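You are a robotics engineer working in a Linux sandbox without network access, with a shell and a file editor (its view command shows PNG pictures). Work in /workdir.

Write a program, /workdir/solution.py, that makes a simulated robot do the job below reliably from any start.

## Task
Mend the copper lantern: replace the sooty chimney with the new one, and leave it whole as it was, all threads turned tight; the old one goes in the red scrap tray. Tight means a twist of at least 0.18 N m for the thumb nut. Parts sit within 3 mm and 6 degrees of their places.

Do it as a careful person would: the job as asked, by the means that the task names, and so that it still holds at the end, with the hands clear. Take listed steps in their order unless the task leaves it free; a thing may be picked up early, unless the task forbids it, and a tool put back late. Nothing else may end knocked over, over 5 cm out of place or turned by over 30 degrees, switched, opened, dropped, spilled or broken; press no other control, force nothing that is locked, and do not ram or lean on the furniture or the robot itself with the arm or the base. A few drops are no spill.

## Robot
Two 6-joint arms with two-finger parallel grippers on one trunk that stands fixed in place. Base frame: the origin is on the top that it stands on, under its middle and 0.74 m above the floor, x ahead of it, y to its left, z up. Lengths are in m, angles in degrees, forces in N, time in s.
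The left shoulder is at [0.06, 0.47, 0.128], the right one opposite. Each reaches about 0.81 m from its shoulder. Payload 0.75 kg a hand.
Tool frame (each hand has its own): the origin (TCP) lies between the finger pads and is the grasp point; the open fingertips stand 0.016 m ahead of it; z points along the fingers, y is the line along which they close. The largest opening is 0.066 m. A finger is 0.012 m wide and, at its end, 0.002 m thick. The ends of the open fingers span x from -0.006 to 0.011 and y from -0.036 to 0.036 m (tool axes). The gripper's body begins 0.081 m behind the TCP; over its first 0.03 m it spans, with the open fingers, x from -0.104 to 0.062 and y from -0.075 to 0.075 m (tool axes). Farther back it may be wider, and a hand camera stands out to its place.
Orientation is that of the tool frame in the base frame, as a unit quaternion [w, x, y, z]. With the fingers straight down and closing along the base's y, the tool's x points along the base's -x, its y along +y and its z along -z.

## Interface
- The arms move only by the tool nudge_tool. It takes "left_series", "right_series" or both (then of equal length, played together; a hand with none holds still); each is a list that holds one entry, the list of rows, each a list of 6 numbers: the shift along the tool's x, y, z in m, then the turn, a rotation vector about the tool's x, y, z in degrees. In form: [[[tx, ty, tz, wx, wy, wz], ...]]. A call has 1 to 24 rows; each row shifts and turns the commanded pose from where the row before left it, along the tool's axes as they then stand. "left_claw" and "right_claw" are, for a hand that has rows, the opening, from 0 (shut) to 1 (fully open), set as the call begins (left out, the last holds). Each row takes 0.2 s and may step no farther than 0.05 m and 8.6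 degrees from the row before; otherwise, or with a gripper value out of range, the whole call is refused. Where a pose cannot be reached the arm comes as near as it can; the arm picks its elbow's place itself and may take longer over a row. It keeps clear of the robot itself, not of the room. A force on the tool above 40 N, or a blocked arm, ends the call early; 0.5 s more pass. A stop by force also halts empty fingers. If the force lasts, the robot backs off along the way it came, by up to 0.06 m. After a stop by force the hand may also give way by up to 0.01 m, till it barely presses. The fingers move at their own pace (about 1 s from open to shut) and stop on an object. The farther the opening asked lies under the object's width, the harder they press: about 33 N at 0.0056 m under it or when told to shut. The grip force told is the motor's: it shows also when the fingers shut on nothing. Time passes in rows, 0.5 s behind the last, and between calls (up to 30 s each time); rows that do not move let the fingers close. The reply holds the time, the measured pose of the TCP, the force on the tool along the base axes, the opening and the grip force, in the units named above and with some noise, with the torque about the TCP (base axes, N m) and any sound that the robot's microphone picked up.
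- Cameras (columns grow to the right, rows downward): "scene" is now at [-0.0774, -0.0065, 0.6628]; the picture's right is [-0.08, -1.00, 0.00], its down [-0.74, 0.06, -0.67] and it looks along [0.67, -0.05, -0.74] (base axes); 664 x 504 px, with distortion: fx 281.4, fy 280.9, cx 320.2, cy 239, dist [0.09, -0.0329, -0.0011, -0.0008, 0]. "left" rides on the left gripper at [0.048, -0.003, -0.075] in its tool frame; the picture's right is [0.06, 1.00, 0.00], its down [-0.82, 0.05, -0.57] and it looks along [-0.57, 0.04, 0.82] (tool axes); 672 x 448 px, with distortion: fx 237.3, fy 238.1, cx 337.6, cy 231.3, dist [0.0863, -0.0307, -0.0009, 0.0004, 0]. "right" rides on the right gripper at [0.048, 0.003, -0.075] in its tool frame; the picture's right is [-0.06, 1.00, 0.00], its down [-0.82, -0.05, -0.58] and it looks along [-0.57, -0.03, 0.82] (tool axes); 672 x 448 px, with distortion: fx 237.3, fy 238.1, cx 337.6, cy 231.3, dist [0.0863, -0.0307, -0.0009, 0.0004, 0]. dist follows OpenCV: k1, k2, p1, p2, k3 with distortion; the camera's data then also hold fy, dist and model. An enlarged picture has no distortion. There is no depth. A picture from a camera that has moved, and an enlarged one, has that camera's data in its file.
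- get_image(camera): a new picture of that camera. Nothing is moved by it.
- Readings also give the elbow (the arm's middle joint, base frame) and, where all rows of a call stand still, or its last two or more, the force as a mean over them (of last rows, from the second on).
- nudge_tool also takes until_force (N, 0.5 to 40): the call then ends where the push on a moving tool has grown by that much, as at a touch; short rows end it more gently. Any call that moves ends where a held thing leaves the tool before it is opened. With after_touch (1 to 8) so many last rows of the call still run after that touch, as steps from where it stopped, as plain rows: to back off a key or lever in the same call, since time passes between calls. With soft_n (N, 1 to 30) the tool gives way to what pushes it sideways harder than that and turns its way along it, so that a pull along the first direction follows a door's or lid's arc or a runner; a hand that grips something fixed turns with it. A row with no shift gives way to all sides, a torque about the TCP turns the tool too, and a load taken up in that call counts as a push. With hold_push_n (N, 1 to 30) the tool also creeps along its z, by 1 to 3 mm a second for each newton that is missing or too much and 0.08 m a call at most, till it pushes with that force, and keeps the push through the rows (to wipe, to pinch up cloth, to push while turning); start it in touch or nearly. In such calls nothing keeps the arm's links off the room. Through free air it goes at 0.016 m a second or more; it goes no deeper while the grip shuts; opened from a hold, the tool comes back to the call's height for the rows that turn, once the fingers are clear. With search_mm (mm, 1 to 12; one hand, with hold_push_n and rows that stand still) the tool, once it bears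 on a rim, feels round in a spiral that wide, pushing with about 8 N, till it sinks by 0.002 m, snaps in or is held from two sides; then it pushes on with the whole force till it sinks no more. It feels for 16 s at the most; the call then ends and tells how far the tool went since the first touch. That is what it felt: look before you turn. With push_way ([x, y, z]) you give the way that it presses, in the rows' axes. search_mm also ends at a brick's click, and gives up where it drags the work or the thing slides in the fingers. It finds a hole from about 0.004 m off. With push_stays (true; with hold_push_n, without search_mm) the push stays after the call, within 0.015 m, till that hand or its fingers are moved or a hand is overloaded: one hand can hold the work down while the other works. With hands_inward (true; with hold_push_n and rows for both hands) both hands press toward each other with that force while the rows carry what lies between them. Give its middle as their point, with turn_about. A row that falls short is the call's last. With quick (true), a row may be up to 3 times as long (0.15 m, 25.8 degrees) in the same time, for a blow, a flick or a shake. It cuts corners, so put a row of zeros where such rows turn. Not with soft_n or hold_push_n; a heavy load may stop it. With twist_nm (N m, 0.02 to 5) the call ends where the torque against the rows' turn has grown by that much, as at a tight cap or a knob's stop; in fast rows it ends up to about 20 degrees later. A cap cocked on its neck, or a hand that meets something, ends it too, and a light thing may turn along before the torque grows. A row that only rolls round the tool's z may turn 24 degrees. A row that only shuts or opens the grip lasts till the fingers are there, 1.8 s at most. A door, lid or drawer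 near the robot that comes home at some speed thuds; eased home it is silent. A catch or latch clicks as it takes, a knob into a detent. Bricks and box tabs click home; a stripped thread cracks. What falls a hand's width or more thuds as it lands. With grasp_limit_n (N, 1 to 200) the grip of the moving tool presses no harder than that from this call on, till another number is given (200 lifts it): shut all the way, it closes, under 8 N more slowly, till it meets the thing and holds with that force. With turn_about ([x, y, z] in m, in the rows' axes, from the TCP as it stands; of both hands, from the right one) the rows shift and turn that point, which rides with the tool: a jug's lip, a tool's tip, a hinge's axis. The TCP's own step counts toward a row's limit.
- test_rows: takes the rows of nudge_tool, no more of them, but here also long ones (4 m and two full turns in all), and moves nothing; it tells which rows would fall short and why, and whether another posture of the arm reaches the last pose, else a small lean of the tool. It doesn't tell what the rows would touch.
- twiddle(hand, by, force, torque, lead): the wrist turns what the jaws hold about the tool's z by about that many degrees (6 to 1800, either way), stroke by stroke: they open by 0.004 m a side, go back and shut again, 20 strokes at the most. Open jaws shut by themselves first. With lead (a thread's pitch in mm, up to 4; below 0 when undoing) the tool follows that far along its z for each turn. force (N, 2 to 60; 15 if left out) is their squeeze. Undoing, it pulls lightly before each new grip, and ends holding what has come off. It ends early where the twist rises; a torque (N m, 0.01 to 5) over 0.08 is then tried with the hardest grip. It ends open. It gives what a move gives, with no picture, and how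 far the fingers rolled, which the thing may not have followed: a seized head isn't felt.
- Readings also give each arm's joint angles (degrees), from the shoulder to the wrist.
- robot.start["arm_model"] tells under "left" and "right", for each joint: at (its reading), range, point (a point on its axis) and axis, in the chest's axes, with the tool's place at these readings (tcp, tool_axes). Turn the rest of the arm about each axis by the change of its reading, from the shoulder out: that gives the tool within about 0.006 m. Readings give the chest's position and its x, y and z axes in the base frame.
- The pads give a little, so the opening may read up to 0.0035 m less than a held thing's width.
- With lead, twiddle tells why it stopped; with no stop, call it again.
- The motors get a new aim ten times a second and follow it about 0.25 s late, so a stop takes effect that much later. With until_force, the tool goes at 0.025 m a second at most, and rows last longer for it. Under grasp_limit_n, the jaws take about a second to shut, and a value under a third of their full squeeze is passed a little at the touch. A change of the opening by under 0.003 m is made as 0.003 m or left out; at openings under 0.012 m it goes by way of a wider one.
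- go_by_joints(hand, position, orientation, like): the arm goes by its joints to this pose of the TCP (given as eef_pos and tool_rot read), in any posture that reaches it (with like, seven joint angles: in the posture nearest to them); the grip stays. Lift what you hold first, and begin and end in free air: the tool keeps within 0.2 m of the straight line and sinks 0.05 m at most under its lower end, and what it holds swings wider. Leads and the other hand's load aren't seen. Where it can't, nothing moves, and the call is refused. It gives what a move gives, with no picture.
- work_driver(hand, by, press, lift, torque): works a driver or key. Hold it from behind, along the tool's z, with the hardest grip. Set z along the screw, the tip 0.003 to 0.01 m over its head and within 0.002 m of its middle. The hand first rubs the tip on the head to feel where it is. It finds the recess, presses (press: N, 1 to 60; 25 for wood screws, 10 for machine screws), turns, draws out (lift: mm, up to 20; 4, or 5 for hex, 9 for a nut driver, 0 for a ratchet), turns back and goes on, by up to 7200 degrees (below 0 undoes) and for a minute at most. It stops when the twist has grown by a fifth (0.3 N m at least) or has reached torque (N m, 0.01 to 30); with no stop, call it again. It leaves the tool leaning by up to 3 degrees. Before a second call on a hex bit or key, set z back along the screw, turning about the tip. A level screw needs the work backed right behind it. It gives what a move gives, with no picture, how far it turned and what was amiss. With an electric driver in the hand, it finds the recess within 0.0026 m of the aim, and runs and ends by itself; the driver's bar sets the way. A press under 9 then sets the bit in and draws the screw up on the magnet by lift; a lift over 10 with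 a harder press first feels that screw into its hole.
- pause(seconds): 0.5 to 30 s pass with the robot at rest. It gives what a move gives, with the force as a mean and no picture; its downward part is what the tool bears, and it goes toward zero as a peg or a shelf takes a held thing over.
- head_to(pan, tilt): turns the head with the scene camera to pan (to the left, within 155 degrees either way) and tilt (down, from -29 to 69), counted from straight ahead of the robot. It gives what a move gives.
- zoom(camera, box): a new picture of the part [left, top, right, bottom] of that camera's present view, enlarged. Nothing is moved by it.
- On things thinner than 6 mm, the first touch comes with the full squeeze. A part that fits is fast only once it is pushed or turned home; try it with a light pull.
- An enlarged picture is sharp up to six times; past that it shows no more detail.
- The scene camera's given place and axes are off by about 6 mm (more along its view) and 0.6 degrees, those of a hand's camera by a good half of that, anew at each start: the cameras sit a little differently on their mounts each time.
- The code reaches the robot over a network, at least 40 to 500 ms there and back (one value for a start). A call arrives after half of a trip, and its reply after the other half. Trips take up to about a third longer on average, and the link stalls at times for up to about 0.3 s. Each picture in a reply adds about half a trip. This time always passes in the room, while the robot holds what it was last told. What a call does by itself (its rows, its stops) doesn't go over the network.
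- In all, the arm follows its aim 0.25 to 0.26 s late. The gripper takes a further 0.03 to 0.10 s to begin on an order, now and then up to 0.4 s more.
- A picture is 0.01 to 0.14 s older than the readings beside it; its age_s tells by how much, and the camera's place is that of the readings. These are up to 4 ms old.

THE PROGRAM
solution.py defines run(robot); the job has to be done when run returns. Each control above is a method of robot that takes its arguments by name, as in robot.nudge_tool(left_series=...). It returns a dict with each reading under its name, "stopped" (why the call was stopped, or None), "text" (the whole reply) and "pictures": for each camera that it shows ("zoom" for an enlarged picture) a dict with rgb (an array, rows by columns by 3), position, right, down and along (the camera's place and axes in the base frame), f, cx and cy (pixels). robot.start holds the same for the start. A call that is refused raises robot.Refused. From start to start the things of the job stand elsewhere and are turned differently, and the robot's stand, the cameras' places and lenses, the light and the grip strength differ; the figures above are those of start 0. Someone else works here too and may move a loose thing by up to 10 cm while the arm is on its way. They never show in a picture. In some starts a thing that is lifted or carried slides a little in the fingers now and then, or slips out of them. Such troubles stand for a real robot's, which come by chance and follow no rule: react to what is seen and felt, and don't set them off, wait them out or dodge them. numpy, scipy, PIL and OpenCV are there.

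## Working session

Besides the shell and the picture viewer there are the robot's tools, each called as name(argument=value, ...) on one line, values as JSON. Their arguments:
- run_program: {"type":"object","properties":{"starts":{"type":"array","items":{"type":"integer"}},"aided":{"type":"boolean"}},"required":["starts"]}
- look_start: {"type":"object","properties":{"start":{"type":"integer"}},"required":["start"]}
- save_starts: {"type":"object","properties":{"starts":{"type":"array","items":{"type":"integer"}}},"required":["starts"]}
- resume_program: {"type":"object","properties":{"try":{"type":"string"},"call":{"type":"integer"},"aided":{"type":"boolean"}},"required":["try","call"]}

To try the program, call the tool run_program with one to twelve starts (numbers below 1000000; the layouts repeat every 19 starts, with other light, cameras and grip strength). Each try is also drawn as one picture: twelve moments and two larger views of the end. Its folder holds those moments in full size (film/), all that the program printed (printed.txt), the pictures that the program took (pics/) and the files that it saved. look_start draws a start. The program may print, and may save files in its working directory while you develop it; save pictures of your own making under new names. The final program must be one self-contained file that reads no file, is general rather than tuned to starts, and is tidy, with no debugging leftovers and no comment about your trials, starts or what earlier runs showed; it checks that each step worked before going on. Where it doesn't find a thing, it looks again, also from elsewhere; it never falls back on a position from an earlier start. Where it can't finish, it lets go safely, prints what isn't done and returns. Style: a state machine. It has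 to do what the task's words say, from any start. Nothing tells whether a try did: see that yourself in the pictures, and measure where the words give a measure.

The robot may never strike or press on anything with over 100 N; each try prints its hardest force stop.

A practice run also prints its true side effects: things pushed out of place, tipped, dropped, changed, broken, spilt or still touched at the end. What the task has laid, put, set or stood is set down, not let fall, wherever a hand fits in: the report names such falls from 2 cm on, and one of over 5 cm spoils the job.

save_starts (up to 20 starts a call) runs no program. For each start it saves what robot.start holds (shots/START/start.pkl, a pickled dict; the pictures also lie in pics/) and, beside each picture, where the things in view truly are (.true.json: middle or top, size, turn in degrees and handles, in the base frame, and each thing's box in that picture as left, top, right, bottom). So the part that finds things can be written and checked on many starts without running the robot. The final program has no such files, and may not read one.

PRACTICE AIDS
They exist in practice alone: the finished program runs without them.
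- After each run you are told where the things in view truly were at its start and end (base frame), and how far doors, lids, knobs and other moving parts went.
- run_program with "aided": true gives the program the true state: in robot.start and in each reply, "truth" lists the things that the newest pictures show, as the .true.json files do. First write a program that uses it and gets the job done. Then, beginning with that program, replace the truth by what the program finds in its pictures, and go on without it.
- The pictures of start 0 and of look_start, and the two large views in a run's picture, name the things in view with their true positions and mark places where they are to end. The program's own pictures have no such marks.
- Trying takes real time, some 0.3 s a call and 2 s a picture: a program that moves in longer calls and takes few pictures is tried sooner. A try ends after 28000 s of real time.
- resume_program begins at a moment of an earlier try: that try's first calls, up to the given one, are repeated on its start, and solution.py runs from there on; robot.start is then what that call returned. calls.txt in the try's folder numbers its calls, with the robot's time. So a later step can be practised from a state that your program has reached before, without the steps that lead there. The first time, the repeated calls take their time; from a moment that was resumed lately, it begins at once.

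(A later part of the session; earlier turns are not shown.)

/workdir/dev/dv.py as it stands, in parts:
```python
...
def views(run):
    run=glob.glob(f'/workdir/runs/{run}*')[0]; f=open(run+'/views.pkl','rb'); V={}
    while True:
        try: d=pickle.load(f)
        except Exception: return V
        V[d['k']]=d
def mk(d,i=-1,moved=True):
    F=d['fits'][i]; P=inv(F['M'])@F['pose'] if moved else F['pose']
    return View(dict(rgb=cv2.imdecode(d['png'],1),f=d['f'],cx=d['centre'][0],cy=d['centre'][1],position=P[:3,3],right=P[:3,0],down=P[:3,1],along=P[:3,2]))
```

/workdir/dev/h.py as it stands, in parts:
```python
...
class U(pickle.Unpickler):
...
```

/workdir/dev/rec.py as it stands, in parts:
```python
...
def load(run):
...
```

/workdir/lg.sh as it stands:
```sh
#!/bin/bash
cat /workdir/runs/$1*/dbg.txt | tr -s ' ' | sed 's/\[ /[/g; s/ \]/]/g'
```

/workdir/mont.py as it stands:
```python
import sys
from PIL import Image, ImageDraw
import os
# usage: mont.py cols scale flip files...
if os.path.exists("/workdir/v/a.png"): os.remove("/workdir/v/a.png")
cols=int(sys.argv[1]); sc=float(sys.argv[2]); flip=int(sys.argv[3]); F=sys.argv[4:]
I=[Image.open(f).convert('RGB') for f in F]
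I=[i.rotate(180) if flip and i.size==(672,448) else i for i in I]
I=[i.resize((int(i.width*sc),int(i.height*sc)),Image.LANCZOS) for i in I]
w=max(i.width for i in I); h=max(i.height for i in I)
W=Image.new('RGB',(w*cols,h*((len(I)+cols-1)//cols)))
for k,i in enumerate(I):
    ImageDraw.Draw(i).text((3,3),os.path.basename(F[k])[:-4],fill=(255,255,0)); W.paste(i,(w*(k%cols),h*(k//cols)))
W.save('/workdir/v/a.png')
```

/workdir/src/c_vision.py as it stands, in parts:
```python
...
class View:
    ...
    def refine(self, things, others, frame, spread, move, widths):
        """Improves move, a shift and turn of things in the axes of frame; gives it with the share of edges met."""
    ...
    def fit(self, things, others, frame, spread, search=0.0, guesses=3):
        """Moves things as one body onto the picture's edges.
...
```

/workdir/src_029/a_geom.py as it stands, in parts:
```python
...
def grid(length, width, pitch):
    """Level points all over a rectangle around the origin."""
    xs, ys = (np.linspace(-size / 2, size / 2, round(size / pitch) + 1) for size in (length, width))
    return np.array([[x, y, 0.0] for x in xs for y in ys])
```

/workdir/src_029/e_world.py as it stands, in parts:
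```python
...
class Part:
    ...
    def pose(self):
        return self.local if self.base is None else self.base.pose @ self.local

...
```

```bash
cd /workdir && ./lg.sh 031_start8 | sed -n '/^KEEP 913/,$p' | grep -v -E "^ fit|^FIND" | cut -c1-330 | head -60; tail -5 runs/031_start8/dbg.txt | cut -c1-300
```

```text
KEEP 913
===== PUT_BACK 1381.6 cpu 185
SLIDE [278. -88. 10.] to [308. -47. 10.]
 #915 1390.0 r travel/sweep 5 [239.5 -29.2 300.5] lag [-0.8 0.7 2.9 0.1 -0.7 -1.2] F [1.5 2.8 -0.4] Tz 0.1 w 65.9
 #916 1394.1 r travel/sweep 17 [158.4 -152.6 205.2] lag [-1.5 -0.1 1.1 0.6 -1.1 -1.4] F [0.8 2.9 1.] Tz -0.02 w 65.9
 #917 1396.8 r travel/sweep 18 [111.9 -133.7 87.4] lag [-1. -0.5 2.4 0.3 -1.1 -1.] F [-0.3 1.5 3.5] Tz -0.03 w 65.9 right hand out of reach, approached as far as the arm can: row 10 (row 10: the arm can't take that pose from this posture; short by 0.005 m and 1.0 degrees)
 travel 4.8 s
PUT_BACK: the arm fell short of a pose
===== recover 1396.8
 #920 1400.4 r back_off/relax 2 [112.7 -135.3 85.4] lag [-0. 0.9 0.9 -0.2 0.2 0.1] F [0.1 1.3 -2.9] Tz -0.01 w 65.9
 #921 1402.5 r back_off/glide 7 [110.8 -164.9 117.1] lag [-0.2 0.8 0.1 -0.5 0.1 0.4] F [2. 3.9 -1.] Tz 0.02 w 65.9
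===== survey 1402.5
 #922 1406.7 r travel/sweep 17 [283.4 -468.5 360.7] lag [0. 0.2 1.2 0. -0.1 0.1] F [-3.5 1. -4.7] Tz -0.12 w 65.9
 travel 0.1 s
 #926 1415.3 r travel/sweep 15 [254. -128.8 324.8] lag [-0.3 0.4 0.9 -0. -0.1 -0.2] F [-0.7 -0.9 -0.4] Tz 0.1 w 65.9
 #927 1417.0 r travel/sweep 5 [275.7 -88.6 241.4] lag [0.2 0.4 -0.1 -0.2 0.2 0.1] F [-0.8 0.8 3.2] Tz -0.01 w 65.9
 travel 1.3 s
 true [261 -79 100]
 look lantern [277.7 -88. 10.] 63.3 dq [-0.1 0. -4.1 -2.3 -2.8]
 true [261 -79 100]
 look lantern [277.8 -87.9 10.] 63.3 dq [-0. 0. -4.1 -2.3 -2.8]
KEEP 929
===== PUT_BACK 1417.0 cpu 195
SLIDE [278. -88. 10.] to [308. -47. 10.]
 #931 1424.6 r travel/sweep 6 [213.9 -204.7 253.3] lag [-0.4 1.4 -0.3 0. 0.3 -0.4] F [3.1 5. 2.1] Tz 0.03 w 65.9
 #932 1428.6 r travel/sweep 16 [193.7 -212.6 193.1] lag [-0.8 0.3 0.1 1.3 -0.1 -1.3] F [2.6 2.9 1.8] Tz -0.02 w 65.9
 #933 1431.9 r travel/sweep 13 [214.1 -164.4 56.1] lag [-0.2 0.1 -0. -1.8 0.5 1.4] F [0.5 1.6 2.7] Tz 0.05 w 65.9
 travel 3.9 s
 true [261 -79 100]
 look lantern [291.1 -94.2 10.] 59.9 dq [-0.5 -0.5 -3.8 -1.6 -2.1]
 #935 1434.6 r settle/glide 5 [241.9 -146.4 47.4] lag [0.1 -0. 1.1 -0.9 0.7 0.4] F [-4. -4.1 1.2] Tz 0.01 w 65.9
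 #936 1435.7 r push/settle 2 [244.1 -152.7 46.4] lag [-0.2 1. -0.2 -0.8 0.6 0.5] F [1.4 4. -4.1] Tz -0.04 w 65.9
 #937 1436.8 r push/settle 2 [242.6 -149. 45.2] lag [-0.3 0.4 1.1 -0.6 0.1 0.9] F [-1.8 -4.8 2.4] Tz 0.01 w 65.9
 #938 1438.1 r push/glide 3 [240.5 -143.4 44.9] lag [0.9 0.2 1.2 -0.8 0.7 0.3] F [-6.4 -7.3 0.9] Tz 0.21 w 65.9
 #939 1441.8 r slide/glide 15 [255.6 -87.9 43.6] lag [1.3 0.2 2. 180.3 -87.1 -179.4] F [-11.6 -15.7 3.7] Tz 0.1 w 65.9
 #940 1441.8 r slide/glide 4 [255.6 -87.9 43.6] lag [1.3 0.2 2. 180.3 -87.1 -179.4] F [-11.6 -15.7 3.7] Tz 0.1 w 65.9
PUT_BACK: row 1 steps farther than a row can; nothing moved
===== recover 1441.8
 #943 1445.5 r back_off/relax 2 [254.6 -88.2 40.3] lag [0. 1. 0.8 0.4 0.3 -0.1] F [-1.1 -1.6 -2.7] Tz -0.06 w 65.9
 #944 1447.6 r back_off/glide 7 [233.4 -107.4 69.9] lag [-0.3 1.4 -0.1 179.8 -97.1 -179.6] F [1. 5.1 -3.3] Tz 0.08 w 65.9
===== survey 1447.6
 #945 1447.6 r travel/sweep 38 [234.9 -110.8 67.3] lag [-0.3 1.4 -0.1 179.8 -97.1 -179.6] F [1. 5.1 -3.3] Tz 0.08 w 65.9
 travel 6.1 s
SURVEY: row 1 steps farther than a row can; nothing moved
===== recover 1447.6
 #948 1457.3 r back_off/relax 2 [233.5 -111.8 64.9] lag [0.1 1. 0.9 0.3 0.1 0.] F [-0.8 -1.8 -2.5] Tz -0.05 w 65.9
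 #949 1459.4 r back_off/glide 7 [213. -134.7 95.8] lag [-0.3 1.3 0. 180.2 -113.4 -179.6] F [1.2 3.6 -3.] Tz 0.04 w 65.9
===== survey 1459.4
 #950 1459.4 r travel/sweep 38 [213. -134.7 95.8] lag [-0.3 1.3 0. 180.2 -113.4 -179.6] F [1.2 3.6 -3.] Tz 0.04 w 65.9
 travel 3.9 s
SURVEY: row 1 steps farther than a row can; nothing moved
===== recover 1459.4
 #953 1466.7 r back_off/relax 2 [212.3 -135.9 93.8] lag [0. 1. 0.8 0.3 -0.1 0.1] F [0.4 -2.3 -1.6] Tz 0.04 w 65.9
 #954 1468.9 r back_off/glide 7 [187.1 -154. 126.5] lag [-0.2 1.1 1. 180. -132.9 -179.6] F [-0.2 -1.1 -4.1] Tz 0.06 w 65.9
===== survey 1468.9
 #955 1468.9 r travel/sweep 41 [187.1 -154. 126.5] lag [-0.2 1.1 1. 180. -132.9 -179.6] F [-0.2 -1.1 -4.1] Tz 0.06 w 65.9
 travel 1.7 s
SURVEY: row 1 steps farther than a row can; nothing moved
===== recover 1468.9
 #958 1474.1 r back_off/relax 2 [186. -153.2 125.6] lag [0. 1. 0.8 0.3 0.2 -0.] F [0.6 -1. -3.] Tz -0.01 w 65.9
  #964 1483.5 r back_off/glide 8 [ 127.9 -187.6  183.1] lag [  -0.3    1.     1.   179.9 -175.9 -179.4] F [ 0.8  0.3 -2.9] Tz 0.03 w 65.9
  #965 1483.5 r travel/sweep 46 [ 127.9 -187.6  183.1] lag [  -0.3    1.     1.   179.9 -175.9 -179.4] F [ 0.8  0.3 -2.9] Tz 0.03 w 65.9
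    travel 0.2 s
GIVE_UP: row 1 steps farther than a row can; nothing moved
Not done: the lantern is not back where it stood.
```

```bash
cd /workdir && cat dev/rec.py; cat > /tmp/t2.py <<'E'
import sys; sys.path[:0]=['/workdir/dev']
from h import *
import rec
J=U(open(f'/workdir/runs/031_start0/372.st','rb')).load(); H=J.hand
print(H.chain.low/DEG,H.chain.high/DEG)
for run,a,b in (('031_start8',913,945),('031_start4',1127,1145),('031_start12',941,960),('031_start0',372,390),('031_start4',364,384)):
    L=rec.load(run); print(run,type(L),len(L))
    for k in range(a,b):
        r=L[k]; r=r[-1] if isinstance(r,(tuple,list)) else r
        if 'right_joint angles' in r and L[k][0]!='zoom': print(k,np.array(r['right_joint angles'])[JOINTS].round())
E
python /tmp/t2.py
```

```text
import time, pickle, glob, os, numpy as np
class Rec:
    """Dev proxy: logs each call and reply (pictures by their order in pics/)."""
    def __init__(s,robot):
        s._r=robot; s.start=robot.start; s.Refused=robot.Refused; s._f=open('log.pkl','wb'); s.n=0; s.npic=0
        s._log('start',{},robot.start)
    def _log(s,name,kw,r):
        d=dict(r); d['pictures']={c:{k:v for k,v in p.items() if k!='rgb'} for c,p in r.get('pictures',{}).items()}
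        pickle.dump((name,kw,d),s._f); s._f.flush()
    def __getattr__(s,name):
        def f(**kw):
            s.n+=1
            t=time.time(); r=getattr(s._r,name)(**kw); r['real']=time.time()-t; s._log(name,kw,r); s.last=r; return r
        return f
def load(run):
    from PIL import Image
    L=[]; f=open(run+'/log.pkl','rb')
    while True:
        try: L.append(pickle.load(f))
        except EOFError: break
    files=sorted((p for p in glob.glob(run+'/pics/*.png') if not os.path.basename(p).startswith('000')),key=lambda p:int(os.path.basename(p).split('_')[0]))
    pics=[]; last=L[0][2]
    for name,kw,d in L[1:]:
        if 'time' in d: last=d
        for c,p in d['pictures'].items():
            p=dict(p); p['cam']=kw['camera']; p['read']=last; p['truth']=d.get('truth'); pics.append(p)
    files=files[len(files)-len(pics):]
    for p,fn in zip(pics,files): p['file']=fn; p['rgb']=np.array(Image.open(fn).convert('RGB'))
    return L,pics
[-173. -102.   20. -173. -103. -173.] [173.  68. 176. 173. 124. 173.]Traceback (most recent call last):
  File "/tmp/t2.py", line 7, in <module>
    L=rec.load(run); print(run,type(L),len(L))
  File "/workdir/dev/rec.py", line 17, in load
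    L=[]; f=open(run+'/log.pkl','rb')
            ~~~~^^^^^^^^^^^^^^^^^^^^^
FileNotFoundError: [Errno 2] No such file or directory: '031_start8/log.pkl'
```

```bash
cd /workdir && cat >> dev/rec.py <<'E'
def log(run):
    L=[]; f=open(glob.glob(f'/workdir/runs/{run}*')[0]+'/log.pkl','rb')
    while True:
        try: L.append(pickle.load(f))
        except EOFError: return L
E
sed -i 's/rec.load(run)/rec.log(run)/' /tmp/t2.py; python /tmp/t2.py | tr -s ' ' | tr '\n' ';' | sed 's/031_/\n031_/g'
```

```text
[-173. -102. 20. -173. -103. -173.] [173. 68. 176. 173. 124. 173.];
031_start8 <class 'list'> 960;915 [ 69. 19. 50. 2. 101. 9.];916 [ 92. -30. 142. -63. 38. 90.];917 [ 81. -15. 149. -5. 2. 29.];918 [ 81. -15. 149. -5. 2. 29.];919 [ 81. -15. 149. -4. 2. 27.];920 [ 81. -15. 149. -4. 2. 27.];921 [ 81. -27. 151. 4. 12. 20.];922 [ 0. -20. 84. 4. 118. 2.];926 [ 60. 11. 57. 4. 114. 3.];927 [ 60. 17. 65. 4. 102. 2.];931 [60. -9. 96. 4. 97. 2.];932 [ 75. -43. 151. -45. 26. 62.];933 [ 72. -4. 156. 32. -29. -12.];935 [ 69. 4. 152. 33. -33. -12.];936 [ 69. 4. 152. 33. -33. -12.];937 [ 69. 4. 152. 33. -34. -12.];938 [ 69. 5. 151. 32. -32. -12.];939 [ 82. 17. 130. 85. -43. -40.];940 [ 82. 17. 130. 85. -43. -40.];941 [ 82. 17. 130. 86. -43. -40.];942 [ 82. 17. 130. 86. -43. -40.];943 [ 87. 11. 133. 93. -48. -44.];944 [ 87. 11. 133. 93. -48. -44.];
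031_start4 <class 'list'> 1156;1129 [70. 21. 48. -4. 99. 9.];1130 [ 88. -38. 148. -66. 34. 82.];1131 [ 82. -2. 152. 47. -37. -24.];1133 [ 81. 7. 148. 43. -40. -19.];1134 [ 80. 7. 147. 42. -40. -18.];1135 [ 74. 17. 128. 52. -27. -30.];1136 [ 74. 18. 128. 52. -27. -30.];1137 [ 74. 18. 128. 52. -27. -30.];1138 [ 75. 18. 128. 52. -27. -31.];1139 [ 77. 9. 133. 61. -20. -38.];1140 [ 77. 9. 133. 61. -20. -38.];1141 [ 77. 10. 133. 61. -20. -38.];1142 [ 77. 10. 133. 61. -20. -38.];1143 [ 80. 0. 137. 78. -17. -53.];1144 [ 80. 0. 138. 78. -17. -53.];
031_start12 <class 'list'> 974;943 [ 61. 8. 54. -1. 122. 2.];944 [ 89. -37. 147. -65. 43. 88.];945 [ 84. 0. 152. -125. 41. 156.];947 [ 81. 6. 148. -129. 43. 159.];948 [ 80. 7. 148. -129. 43. 160.];949 [ 80. 7. 147. -129. 42. 160.];950 [ 76. 21. 125. -113. 38. 143.];951 [ 75. 21. 123. -113. 38. 143.];952 [ 75. 21. 123. -113. 38. 143.];953 [ 75. 20. 123. -113. 38. 143.];954 [ 79. 15. 128. -108. 40. 140.];955 [ 82. -4. 134. -87. 40. 116.];956 [ 5. -19. 88. -6. 114. 10.];957 [ 0. -20. 85. -0. 120. 3.];
031_start0 <class 'list'> 1165;374 [ 76. -22. 125. -3. 75. 2.];375 [137. 5. 130. -44. 98. 150.];376 [127. 7. 139. -53. 86. 153.];378 [125. 8. 140. -55. 85. 154.];380 [122. 9. 142. -58. 83. 156.];381 [122. 10. 142. -58. 82. 156.];382 [122. 10. 142. -58. 82. 156.];383 [122. 8. 141. -58. 84. 154.];385 [113. -31. 122. -68. 108. 100.];386 [ 63. 28. 49. 21. 53. -20.];387 [ 53. 40. 34. 40. 41. -45.];388 [ 54. 59. 39. 50. 33. -59.];
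031_start4 <class 'list'> 1156;367 [77. 0. 96. -2. 82. -8.];368 [109. -15. 139. -68. 39. 100.];369 [109. -8. 142. -79. 36. 114.];371 [108. -5. 141. -84. 36. 120.];373 [106. -2. 140. -88. 34. 124.];374 [106. -1. 140. -88. 34. 123.];375 [105. -2. 140. -88. 34. 123.];376 [105. -1. 140. -89. 34. 124.];377 [105. -1. 140. -89. 34. 124.];378 [105. -3. 140. -86. 35. 121.];381 [ 92. -27. 121. -41. 47. 55.];382 [ 64. 31. 51. -29. 40. 33.];383 [ 50. 43. 59. -12. 27. 13.];
```

```bash
cd /workdir && cat > /tmp/t3.py <<'E'
import sys; sys.path[:0]=['/workdir/dev']
from dv import *
from e_world import *
for run,k in (('031_start0',69),('031_start4',71),('031_start4',95),('031_start8',69),('031_start12',69)):
    d=views(run)[k]; F=d['fits'][-1]; v=mk(d,-1,False)
    th=[(eval(n),T) for n,T in F['things']]; ot=[(eval(n),T) for n,T in F['others']]
    print(run,k,th[0][1][:3,3]/MM,F['search'],np.array(F['spread'])[:2])
    for sz in (0,5*MM):
        R=[]; t=time.time()
        for g in grid(24*MM,24*MM,12*MM):
            G=pose(g)
            M,sh=v.fit([(s,G@T) for s,T in th],ot,G@F['frame'],[15*MM,15*MM,sz,0,0,5*DEG],0)
            R.append((round(sh,2),gap(F['frame'],M@G@F['frame'])[[0,1,2,5]]/[MM,MM,MM,DEG]))
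        R.sort(key=lambda r:-r[0]); print('  ',sz,round(time.time()-t,1),*[f'{a} {b.round(0)}' for a,b in R[:6]])
E
python /tmp/t3.py | tr -s ' ' | sed 's/\. / /g; s/\.\]/]/g'
```

```text
031_start0 69 [417.62 216.36 10 ] 0.025 [0.03 0.03]
 0 0.4 0.7 [-13 10 0 -1] 0.66 [-2 14 -0 -1] 0.62 [-13 -1 -0 -1] 0.6 [-4 1 -0 7] 0.58 [-14 -13 -0 4] 0.42 [ -4 -12 -0 2]
 0.005 0.4 0.81 [-16 -7 3 -1] 0.7 [-13 10 0 -1] 0.69 [-14 -6 -3 -1] 0.67 [-1 15 -1 -1] 0.62 [-1 7 -2 5] 0.46 [10 16 -3 -1]
031_start4 71 [534.64 85.39 10 ] 0.025 [0.03 0.03]
 0 0.4 0.81 [ 3 3 0 -1] 0.74 [-2 -3 0 -1] 0.68 [ 1 3 -0 -3] 0.66 [-15 -14 -0 -4] 0.64 [ 3 -22 -0 -2] 0.61 [ 9 -1 -0 1]
 0.005 0.4 0.87 [ 1 11 -11 -1] 0.86 [ 4 6 -2 -1] 0.84 [-13 -11 -2 -1] 0.81 [-4 -3 -2 -1] 0.8 [10 18 -8 -1] 0.64 [ 3 -23 0 -1]
031_start4 95 [539.17 91.81 10 ] 0.002 [0 0]
 0 0.3 0.84 [-0 -0 -0 0] 0.82 [-16 -16 -0 0] 0.74 [-1 -0 -0 -1] 0.68 [-12 -10 -0 -2] 0.61 [ -5 -16 -0 1] 0.61 [ 6 -2 0 4]
 0.005 0.3 0.89 [-2 6 -9 0] 0.86 [ 0 1 -0 -0] 0.86 [ 8 17 -9 -0] 0.84 [-15 -15 -0 0] 0.64 [10 2 -3 3] 0.62 [ -5 -15 -0 1]
031_start8 69 [427.82 137.45 10 ] 0.025 [0.03 0.03]
 0 0.4 0.81 [10 1 0 -5] 0.56 [-11 -15 -0 -2] 0.52 [12 7 0 1] 0.51 [ 4 -0 0 2] 0.47 [ 2 13 0 -5] 0.46 [ 2 -7 -0 2]
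 0.005 0.4 0.81 [10 1 -0 -5] 0.79 [11 6 -3 -5] 0.58 [-11 -6 6 2] 0.54 [12 -4 -5 4] 0.52 [-10 -13 -2 1] 0.5 [ 4 -0 -0 1]
031_start12 69 [559.75 82.69 10 ] 0.025 [0.03 0.03]
 0 0.4 0.81 [6 6 0 4] 0.78 [-11 -12 0 4] 0.77 [ 0 -0 0 4] 0.64 [ 5 6 -0 1] 0.63 [-14 -12 0 0] 0.61 [9 4 0 4]
 0.005 0.4 0.88 [-5 2 -8 3] 0.88 [5 4 1 3] 0.86 [-13 -14 1 3] 0.85 [-1 -2 1 3] 0.85 [14 21 -8 3] 0.75 [17 12 -6 3]
```

```bash
cd /workdir && ./lg.sh 031_start4 | sed -n '/^KEEP 655/,/^KEEP 785/p' | grep -E "look|fit" | awk '/fit/{f=$2; s=s" "$4} /look/{print f, s, $0; s=""}' | sed 's/look lantern//' | cut -c1-170
```

```text
130  0.98 0.85 0.86   [256.8 -61.8 10.] 51.8 dq [-0.2 0.3 2.4 0.6 -1.8] held [4.1 -0.2 20.8] [0.4 0.5] to seat [-5. 0.4 23.8]
131  0.96 0.84 0.86   [255.7 -62.4 10.] 51.8 dq [-0.2 0.3 2.5 0.7 -1.9] held [4.2 -0.1 20.6] [0.3 0.4] to seat [1. 0.1 16.]
132  0.98 0.84 0.86   [256.3 -62.1 10.] 51.7 dq [-0.2 0.3 2.4 0.7 -1.8] held [4.2 -0.2 20.7] [0.1 0.4] to seat [0.2 0.1 12.4]
133  0.97 0.84 0.86   [256. -62.1 10.] 51.7 dq [-0.2 0.3 2.4 0.7 -1.8] held [4.3 -0.2 20.6] [-0. 0.5] to seat [-0.1 0.4 14.3]
134  0.98 0.84 0.87   [256.3 -62.1 10.] 51.6 dq [-0.2 0.3 2.4 0.6 -1.8] held [4.3 -0.1 20.7] [-0.2 0.4] to seat [0.4 -0.1 11.8]
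135  0.97 0.83 0.86   [256.3 -61.7 10.] 51.7 dq [-0.2 0.3 2.4 0.6 -1.8] held [4.3 -0.1 20.6] [-0.1 0.3] to seat [-1.2 -0.8 14.8]
136  0.98 0.83 0.86   [256.3 -61.7 10.] 51.6 dq [-0.2 0.3 2.4 0.6 -1.8] held [4.3 -0.1 20.6] [-0.5 0.4] to seat [0.2 -0.2 12.]
137  0.97 0.82 0.86   [256. -61.8 10.] 51.8 dq [-0.2 0.3 2.4 0.7 -1.8] held [4.3 -0.2 20.6] [-0.4 0.5] to seat [0.5 -0.2 16.]
138  0.95 0.82 0.85   [256.3 -62. 10.] 51.7 dq [-0.2 0.3 2.4 0.6 -1.8] held [4.3 -0.1 20.6] [-0.3 0.4] to seat [1.9 -0. 11.9]
139  0.97 0.81 0.85   [256.3 -61.5 10.] 51.8 dq [-0.2 0.3 2.5 0.6 -1.8] held [4.4 -0.1 20.6] [-0.6 0.3] to seat [-1.3 1. 15.1]
140  0.97 0.81 0.86   [256.8 -61.4 10.] 51.8 dq [-0.2 0.3 2.4 0.5 -1.8] held [4.4 -0.1 20.6] [-0.6 0.4] to seat [-0.8 0.7 11.6]
141  0.97 0.81 0.85   [256.5 -61.9 10.] 51.7 dq [-0.2 0.3 2.4 0.6 -1.8] held [4.3 -0.1 20.7] [-0.4 0.2] to seat [1. -1. 15.3]
142  0.98 0.8 0.85   [256.4 -61.4 10.] 51.7 dq [-0.2 0.3 2.4 0.6 -1.8] held [4.3 -0.1 20.6] [-0.6 0.2] to seat [0.2 -1.8 11.8]
143  0.98 0.82 0.85   [256.6 -61.5 10.] 51.7 dq [-0.2 0.3 2.4 0.7 -1.8] held [4.4 -0.1 20.6] [-0.7 0.2] to seat [0.2 1.7 15.1]
144  0.97 0.83 0.86   [256.5 -61.6 10.] 51.8 dq [-0.1 0.3 2.4 0.5 -1.8] held [4.3 -0. 20.6] [-0.5 0.] to seat [2.8 1.7 11.3]
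145  0.98 0.82 0.88   [256.7 -60.9 10.] 51.7 dq [-0.2 0.3 2.4 0.4 -1.8] held [4.4 -0.1 20.6] [-0.6 0.1] to seat [-2.1 -0.3 15.2]
146  0.97 0.87 0.89   [254.6 -64.1 10.] 51.4 dq [-0.2 0.3 2.5 1. -1.8] held [4.4 -0. 20.6] [0.4 -0.1] to seat [-1.4 -0.8 5.5]
147  0.83 0.9 0.98  look thumb nut [222.5 -105.2 182.6] 39.1 dq [-0.2 0.3 2.5 1.2 -1.8] local [0. 0. 5.6] 0.0
```

```bash
cd /workdir && python mont.py 2 1 0 runs/031_start4/o130.jpg runs/031_start4/o132.jpg runs/031_start4/o145.jpg runs/031_start4/o146.jpg
```

```text
(no output)
```

View /workdir/v/a.png

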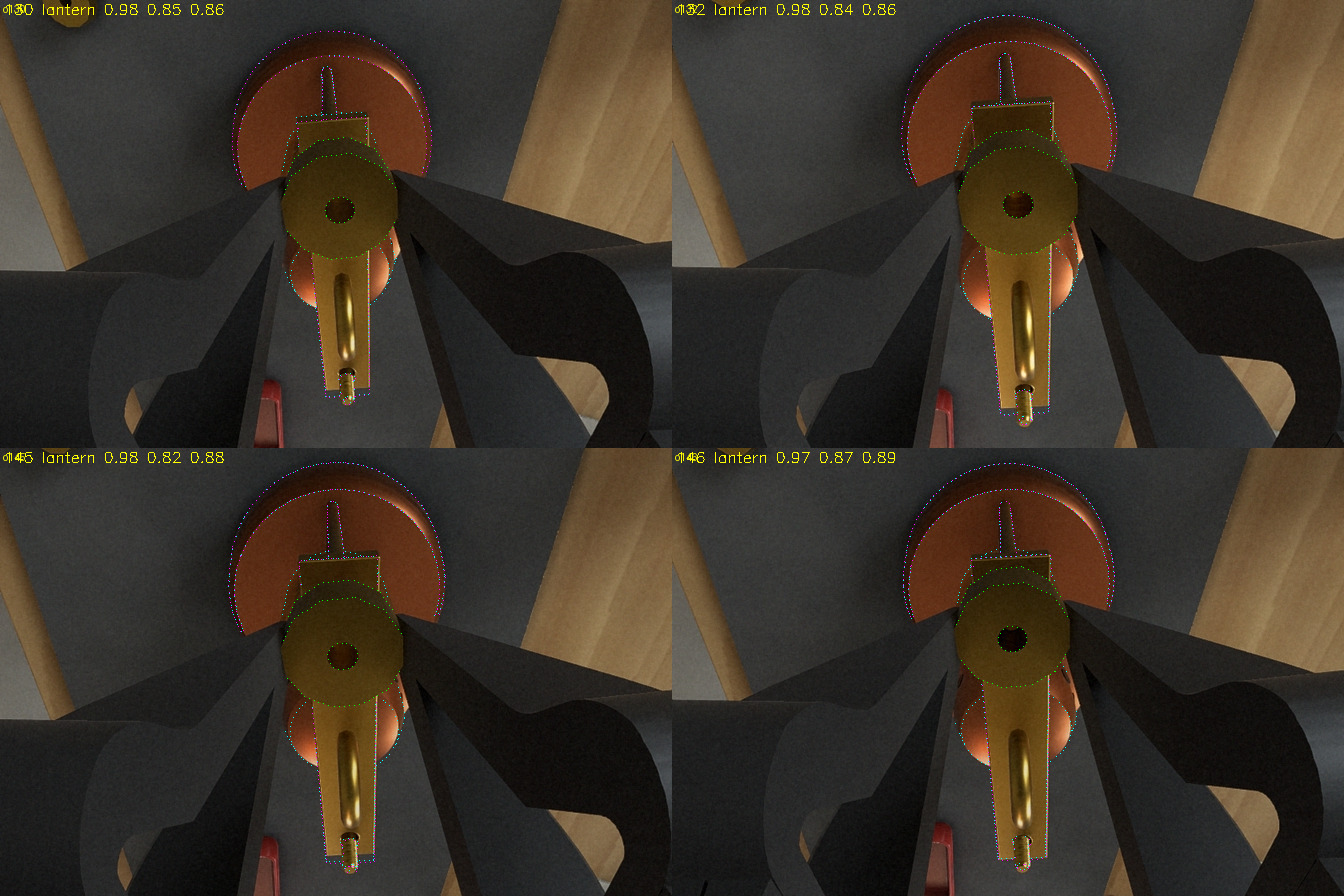

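```bash
cd /workdir && cat > /tmp/t4.py <<'E'
import sys; sys.path[:0]=['/workdir/dev']
from dv import *
from e_world import *
V=views('031_start4')
for k in (130,131,132,133,135,139,145,146):
    d=V[k]; F=d['fits'][-1]; v=mk(d,-1,True)
    Mi=inv(F['M']); th=[(eval(n),T) for n,T in F['things']]; ot=[(eval(n),Mi@T) for n,T in F['others']]
    foot=th[0][1]; tip=foot@pose([-.05,0,.178]); R=[]; t=time.time()
    if k==130: print([n for n,T in F['things']],F['spread'])
    for dx in (0,-3,3):
      for dz in (0,-2,2):
        G=foot@pose([0,0,dz*MM],rot([0,dx/178,0]))@inv(foot)
        fr=F['frame']; m0=gap(fr,G@fr)
        m,sh,n=v.refine(th,ot,fr,np.array(F['spread']),m0,(2.0,1.3,1.1))
        M=fr@pose(m[:3],rot(m[3:]))@inv(fr)
        R.append((round(sh,3),(inv(tip)@M@tip)[:3,3]/MM))
    print(k,round(time.time()-t,1),R[0][0],R[0][1].round(1),'|',*[f'{a} {b.round(1)}' for a,b in sorted(R,key=lambda r:-r[0])[:4]])
E
python /tmp/t4.py | tr -s ' '
```

```text
['FOOT', 'YOKE'] [0.002, 0.002, 0.0018333333333333333, 0.015217304763960306, 0.015217304763960306, 0.025453292519943296]
130 0.2 0.857 [-0. 0. 0.1] | 0.877 [-1.5 0.1 -0.1] 0.864 [-3.4 0. -0.7] 0.86 [ 0. -0. -0.] 0.859 [-3.4 0.2 -0.5]
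131 0.2 0.865 [-0. 0. 0.1] | 0.87 [-0. 0. 0.2] 0.866 [-3.6 -0. -0.9] 0.865 [-0. 0. 0.1] 0.861 [ 0. -0. 0.]
132 0.2 0.872 [-0.1 0. 0.2] | 0.872 [-0.1 0. 0.2] 0.863 [-0. 0. 0.1] 0.863 [-2.9 0.1 -0.2] 0.863 [-2.7 0.1 0.1]
133 0.2 0.863 [-0.1 0.1 0.4] | 0.863 [-0.1 0.1 0.4] 0.862 [-0.1 0. 0.5] 0.861 [-2.9 0.1 -0.4] 0.859 [-0. -0. 0.1]
135 0.2 0.865 [-0. -0. 0.1] | 0.882 [-1.5 0.1 0.2] 0.87 [-3.2 0.1 -0.4] 0.867 [-0. -0. 0.1] 0.865 [-0. -0. 0.1]
139 0.2 0.847 [-0. 0. 0.1] | 0.862 [-3.1 0. -0.4] 0.861 [-0.1 -0. 0.3] 0.856 [-2.8 0. -0.5] 0.851 [-0. -0. 0.1]
145 0.2 0.867 [-0. 0. 0.1] | 0.892 [-1.4 0.1 -0.3] 0.875 [ 0. 0. -0.] 0.868 [-0. 0.1 0.1] 0.867 [-0. 0. 0.1]
146 0.2 0.895 [-0. 0. 0.] | 0.9 [ 0. 0. -0.1] 0.897 [0.8 0.1 0.1] 0.895 [-0. 0. 0.] 0.893 [-3.2 -0. -0.5]
```

```bash
cd /workdir && for s in 0 8 4 12; do echo == $s; ./lg.sh 031_start$s | sed -n '1,/^KEEP 4[0-9]$/p' | grep -E "look lantern|SLIDE|slide/" | cut -c1-130 | awk 'NR>1' ; done; ./lg.sh 031_start12 | sed -n '/^KEEP 941/,$p' | grep -E "look|#9(4[5-9]|5[0-5])|true" | cut -c1-140;  ./lg.sh 031_start4 | sed -n '/^KEEP 1127/,$p' | grep -E "look|#11(3[1-9])|true" | cut -c1-140
```

```text
== 0
 look lantern [285.8 -32. 10.] 44.5 dq [-0.1 -0. 2.5 -0.1 -0.]
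SLIDE [286. -32. 10.] to [241. -72. 10.]
 look lantern [286. -30.4 10.] 45.3 dq [-0.8 0.2 2.4 0.7 -1.7]
 look lantern [286.3 -28.8 10.] 46.0 dq [-0.1 -0.1 2.4 -0.2 -1.3]
 #26 49.2 r slide/glide 15 [216. -107.7 75.] lag [-1.4 1.6 -0.8 0.4 1. 0.1] F [10.1 12.4 -4.4] Tz 0.05 w 3.4
 #27 50.8 r slide/glide 5 [213. -110.3 75.1] lag [-1.7 1.6 -0.9 1.2 1.1 -0.5] F [10.5 10.9 -4.4] Tz 0.05 w 3.4
 #28 52.2 r slide/glide 4 [208.8 -112.1 75.] lag [-1.8 1.3 -0.4 1.2 0.8 0.1] F [9.8 7.6 -1.5] Tz -0.1 w 3.4
 #29 53.2 r slide/relax 2 [208.6 -112.1 75.] lag [0.1 0.7 0.6 -0.1 0.4 -0.] F [-2.5 -3.9 2.] Tz -0.05 w 3.4
 look lantern [245.8 -79.7 10.] 42.3 dq [-0. -0.2 2.5 0.1 -1.3]
 look lantern [245.7 -79.6 10.] 42.3 dq [-0. -0.1 2.6 0.1 -1.3]
== 8
 look lantern [308.3 -47.3 10.] 40.6 dq [-0. -0.1 -4.3 -2. 0.]
SLIDE [308. -47. 10.] to [293. -102. 10.]
 look lantern [312.7 -48.1 10.] 41.0 dq [-0.6 0.2 -4.2 -1.6 -3.6]
 look lantern [312.3 -47.1 10.] 41.9 dq [-0.2 -0. -4.2 -2.2 -3.3]
 #29 65.0 r slide/glide 14 [260.2 -134.1 74.5] lag [0.1 2.1 -0.7 -0.8 0.1 -0.1] F [6.4 14.4 -9.2] Tz -0.02 w 3.5
 #30 66.2 r slide/relax 2 [259.8 -134.1 74.4] lag [-0. 0.9 0.6 0. 0. 0.] F [-1.1 -3.6 -0.1] Tz 0.02 w 3.5
 look lantern [278.5 -88.3 10.] 64.5 dq [-0.1 0.1 -4.2 -2.3 -3.1]
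 look lantern [278.6 -88.2 10.] 64.5 dq [-0.1 0.1 -4.2 -2.3 -3.1]
== 4
 look lantern [314.1 2.6 10.] 44.3 dq [-0. 0. 2.4 1.9 0.]
SLIDE [314. 3. 10.] to [249. -72. 10.]
 look lantern [312.5 5.4 10.] 45.8 dq [-0.8 0.3 2.2 2.4 -1.7]
 look lantern [313.6 7.4 10.] 45.9 dq [0.1 -0.1 2.2 1.4 -1.4]
 #25 45.0 r slide/glide 22 [221. -107.5 73.] lag [-1. 1.6 -0.5 0.2 1.1 0.] F [7.4 11.4 -6.7] Tz 0.04 w 5.7
 #26 46.1 r slide/relax 2 [221.1 -107.7 72.9] lag [-0.3 0.8 0.7 -0.6 0.3 0.1] F [-1.5 -1.3 0.1] Tz -0.07 w 5.7
 look lantern [253.9 -67.8 10.] 51.3 dq [0. -0.1 2.4 1.9 -1.4]
 look lantern [253.8 -67.7 10.] 51.3 dq [0.1 -0.1 2.4 1.9 -1.4]
== 12
 look lantern [339.8 -1.3 10.] 41.8 dq [-0.2 -0.3 0.5 -3.2 -0.]
SLIDE [340. -1. 10.] to [265. -81. 10.]
 look lantern [338.5 0.4 10.] 43.9 dq [-0.6 -0. 0.5 -2.5 -3.3]
 look lantern [339.5 0.1 10.] 43.6 dq [-0.5 -0.1 0.5 -2.9 -3.5]
 #26 55.9 r slide/glide 24 [235. -120.5 72.4] lag [-1.4 1.4 -0.5 -0.2 1.3 0.2] F [9.1 11.4 -11.4] Tz 0.06 w 5.7
 #27 57.3 r slide/relax 2 [234.6 -120.2 72.4] lag [-0.1 0.6 0.5 -0.2 0.7 0.1] F [0.9 0.7 -0.3] Tz 0.09 w 5.7
 look lantern [266.1 -78.7 10.] 50.7 dq [-0.3 0.2 0.6 -3.2 -3.3]
 look lantern [266. -78.5 10.] 50.7 dq [-0.3 0.2 0.6 -3.2 -3.3]
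 #945 1663.3 r travel/sweep 8 [197.8 -147.1 57.2] lag [-0.7 0.6 0. -1.3 -0.4 1.1] F [0.1 0.9 3.3] Tz 0.01 w 66.0
 true [255 -81 100]
 look lantern [268.1 -78.2 10.] 49.0 dq [-0.9 -0. 0.9 -4.5 -4.1]
 #947 1666.6 r settle/glide 5 [213.1 -132.4 44.2] lag [-0.3 0.1 1. -0.7 -0.7 0.2] F [-2. -4.4 1.9] Tz 0.01 w 66.0
 #948 1668.0 r push/settle 2 [215.4 -131.7 44.3] lag [-0.4 0.3 1.1 -1.2 -0.8 0.3] F [-1.6 -3.1 0.5] Tz -0.02 w 66.0
 #949 1669.5 r push/glide 3 [218.3 -127.4 44.7] lag [-0.2 0.2 1.2 -0.7 -0.8 0.5] F [-3.9 -7.7 1.7] Tz -0.05 w 66.0
 #950 1675.2 r slide/glide 24 [270.6 -46. 33.5] lag [1.6 0.5 2.5 -0.2 -1.1 1.1] F [-15.2 -19.4 5.1] Tz -0.09 w 66.0
 #951 1677.6 r slide/glide 7 [277.3 -39.8 41.5] lag [2.3 1.6 2.1 0.3 -1.2 0.6] F [-15.1 -16. 0.8] Tz 0.03 w 66.0
 #952 1679.6 r slide/glide 5 [278.4 -38.6 43.9] lag [3.1 1.7 2. 0.2 -1.3 0.4] F [-17.2 -12.2 -0.2] Tz -0.01 w 66.0
 #953 1681.0 r slide/relax 2 [278.5 -39.6 44.7] lag [-0.5 0.5 0.9 -0.5 -0.7 0.4] F [-1.2 -0.6 -0.8] Tz -0.07 w 66.0
 #954 1682.9 r push/glide 5 [253.2 -55.6 59.6] lag [-0.4 1.4 -0.1 -0.1 -0.8 0.3] F [2.5 4.9 -3.4] Tz 0.05 w 66.0
 #955 1687.0 r travel/sweep 5 [235.6 -105. 136.6] lag [-0.7 1.4 0.1 -0.4 -0.5 0.5] F [2.3 4.9 -1.3] Tz 0.05 w 66.0
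 true [322 0 100]
 look lantern [331.3 0.5 10.] 38.0 dq [-0.4 0.3 0.7 -3.3 -3.5]
 true [322 0 100]
 look lantern [331.5 0.4 10.] 38.0 dq [-0.4 0.3 0.7 -3.3 -3.5]
 true [322 0 100]
 look lantern [331.4 0.5 10.] 38.0 dq [-0.4 0.3 0.7 -3.2 -3.5]
 true [322 0 100]
 look lantern [331.6 0.3 10.] 38.0 dq [-0.4 0.3 0.7 -3.3 -3.5]
 #1131 1619.7 r travel/sweep 19 [193.3 -145.5 61.] lag [0. -0.1 -0.2 0. 0.8 -0.] F [-0.6 0.2 1.] Tz -0.01 w 66.0
 true [267 -73 99]
 look lantern [250. -63.4 10.] 48.7 dq [-0.8 -0.2 2.5 3.2 -3.3]
 #1133 1622.2 r settle/glide 5 [203.9 -120.2 45.6] lag [0.1 0.1 0.5 0.7 0.7 -1.] F [-0.6 -3.8 4.] Tz 0.02 w 66.0
 #1134 1623.5 r push/glide 3 [207. -117. 45.7] lag [0. 0. 0.7 0.7 0.5 -0.6] F [-1.3 -4.7 2.6] Tz -0.05 w 66.0
 #1135 1628.5 r slide/glide 21 [245.2 -43.9 30.9] lag [-0.2 -0.6 1.3 180.6 -53.3 -180.7] F [-10.9 -21.9 15.1] Tz -0.35 w 66.0
 #1136 1628.5 r slide/glide 7 [245.2 -43.9 30.9] lag [-0.2 -0.6 1.3 180.6 -53.3 -180.7] F [-10.9 -21.9 15.1] Tz -0.35 w 66.0
 #1139 1631.8 r back_off/relax 2 [245.3 -43.2 31.2] lag [0.1 1. 0.8 0.5 -0.1 -0.4] F [-5.3 -8.2 4.9] Tz -0.18 w 66.0
```

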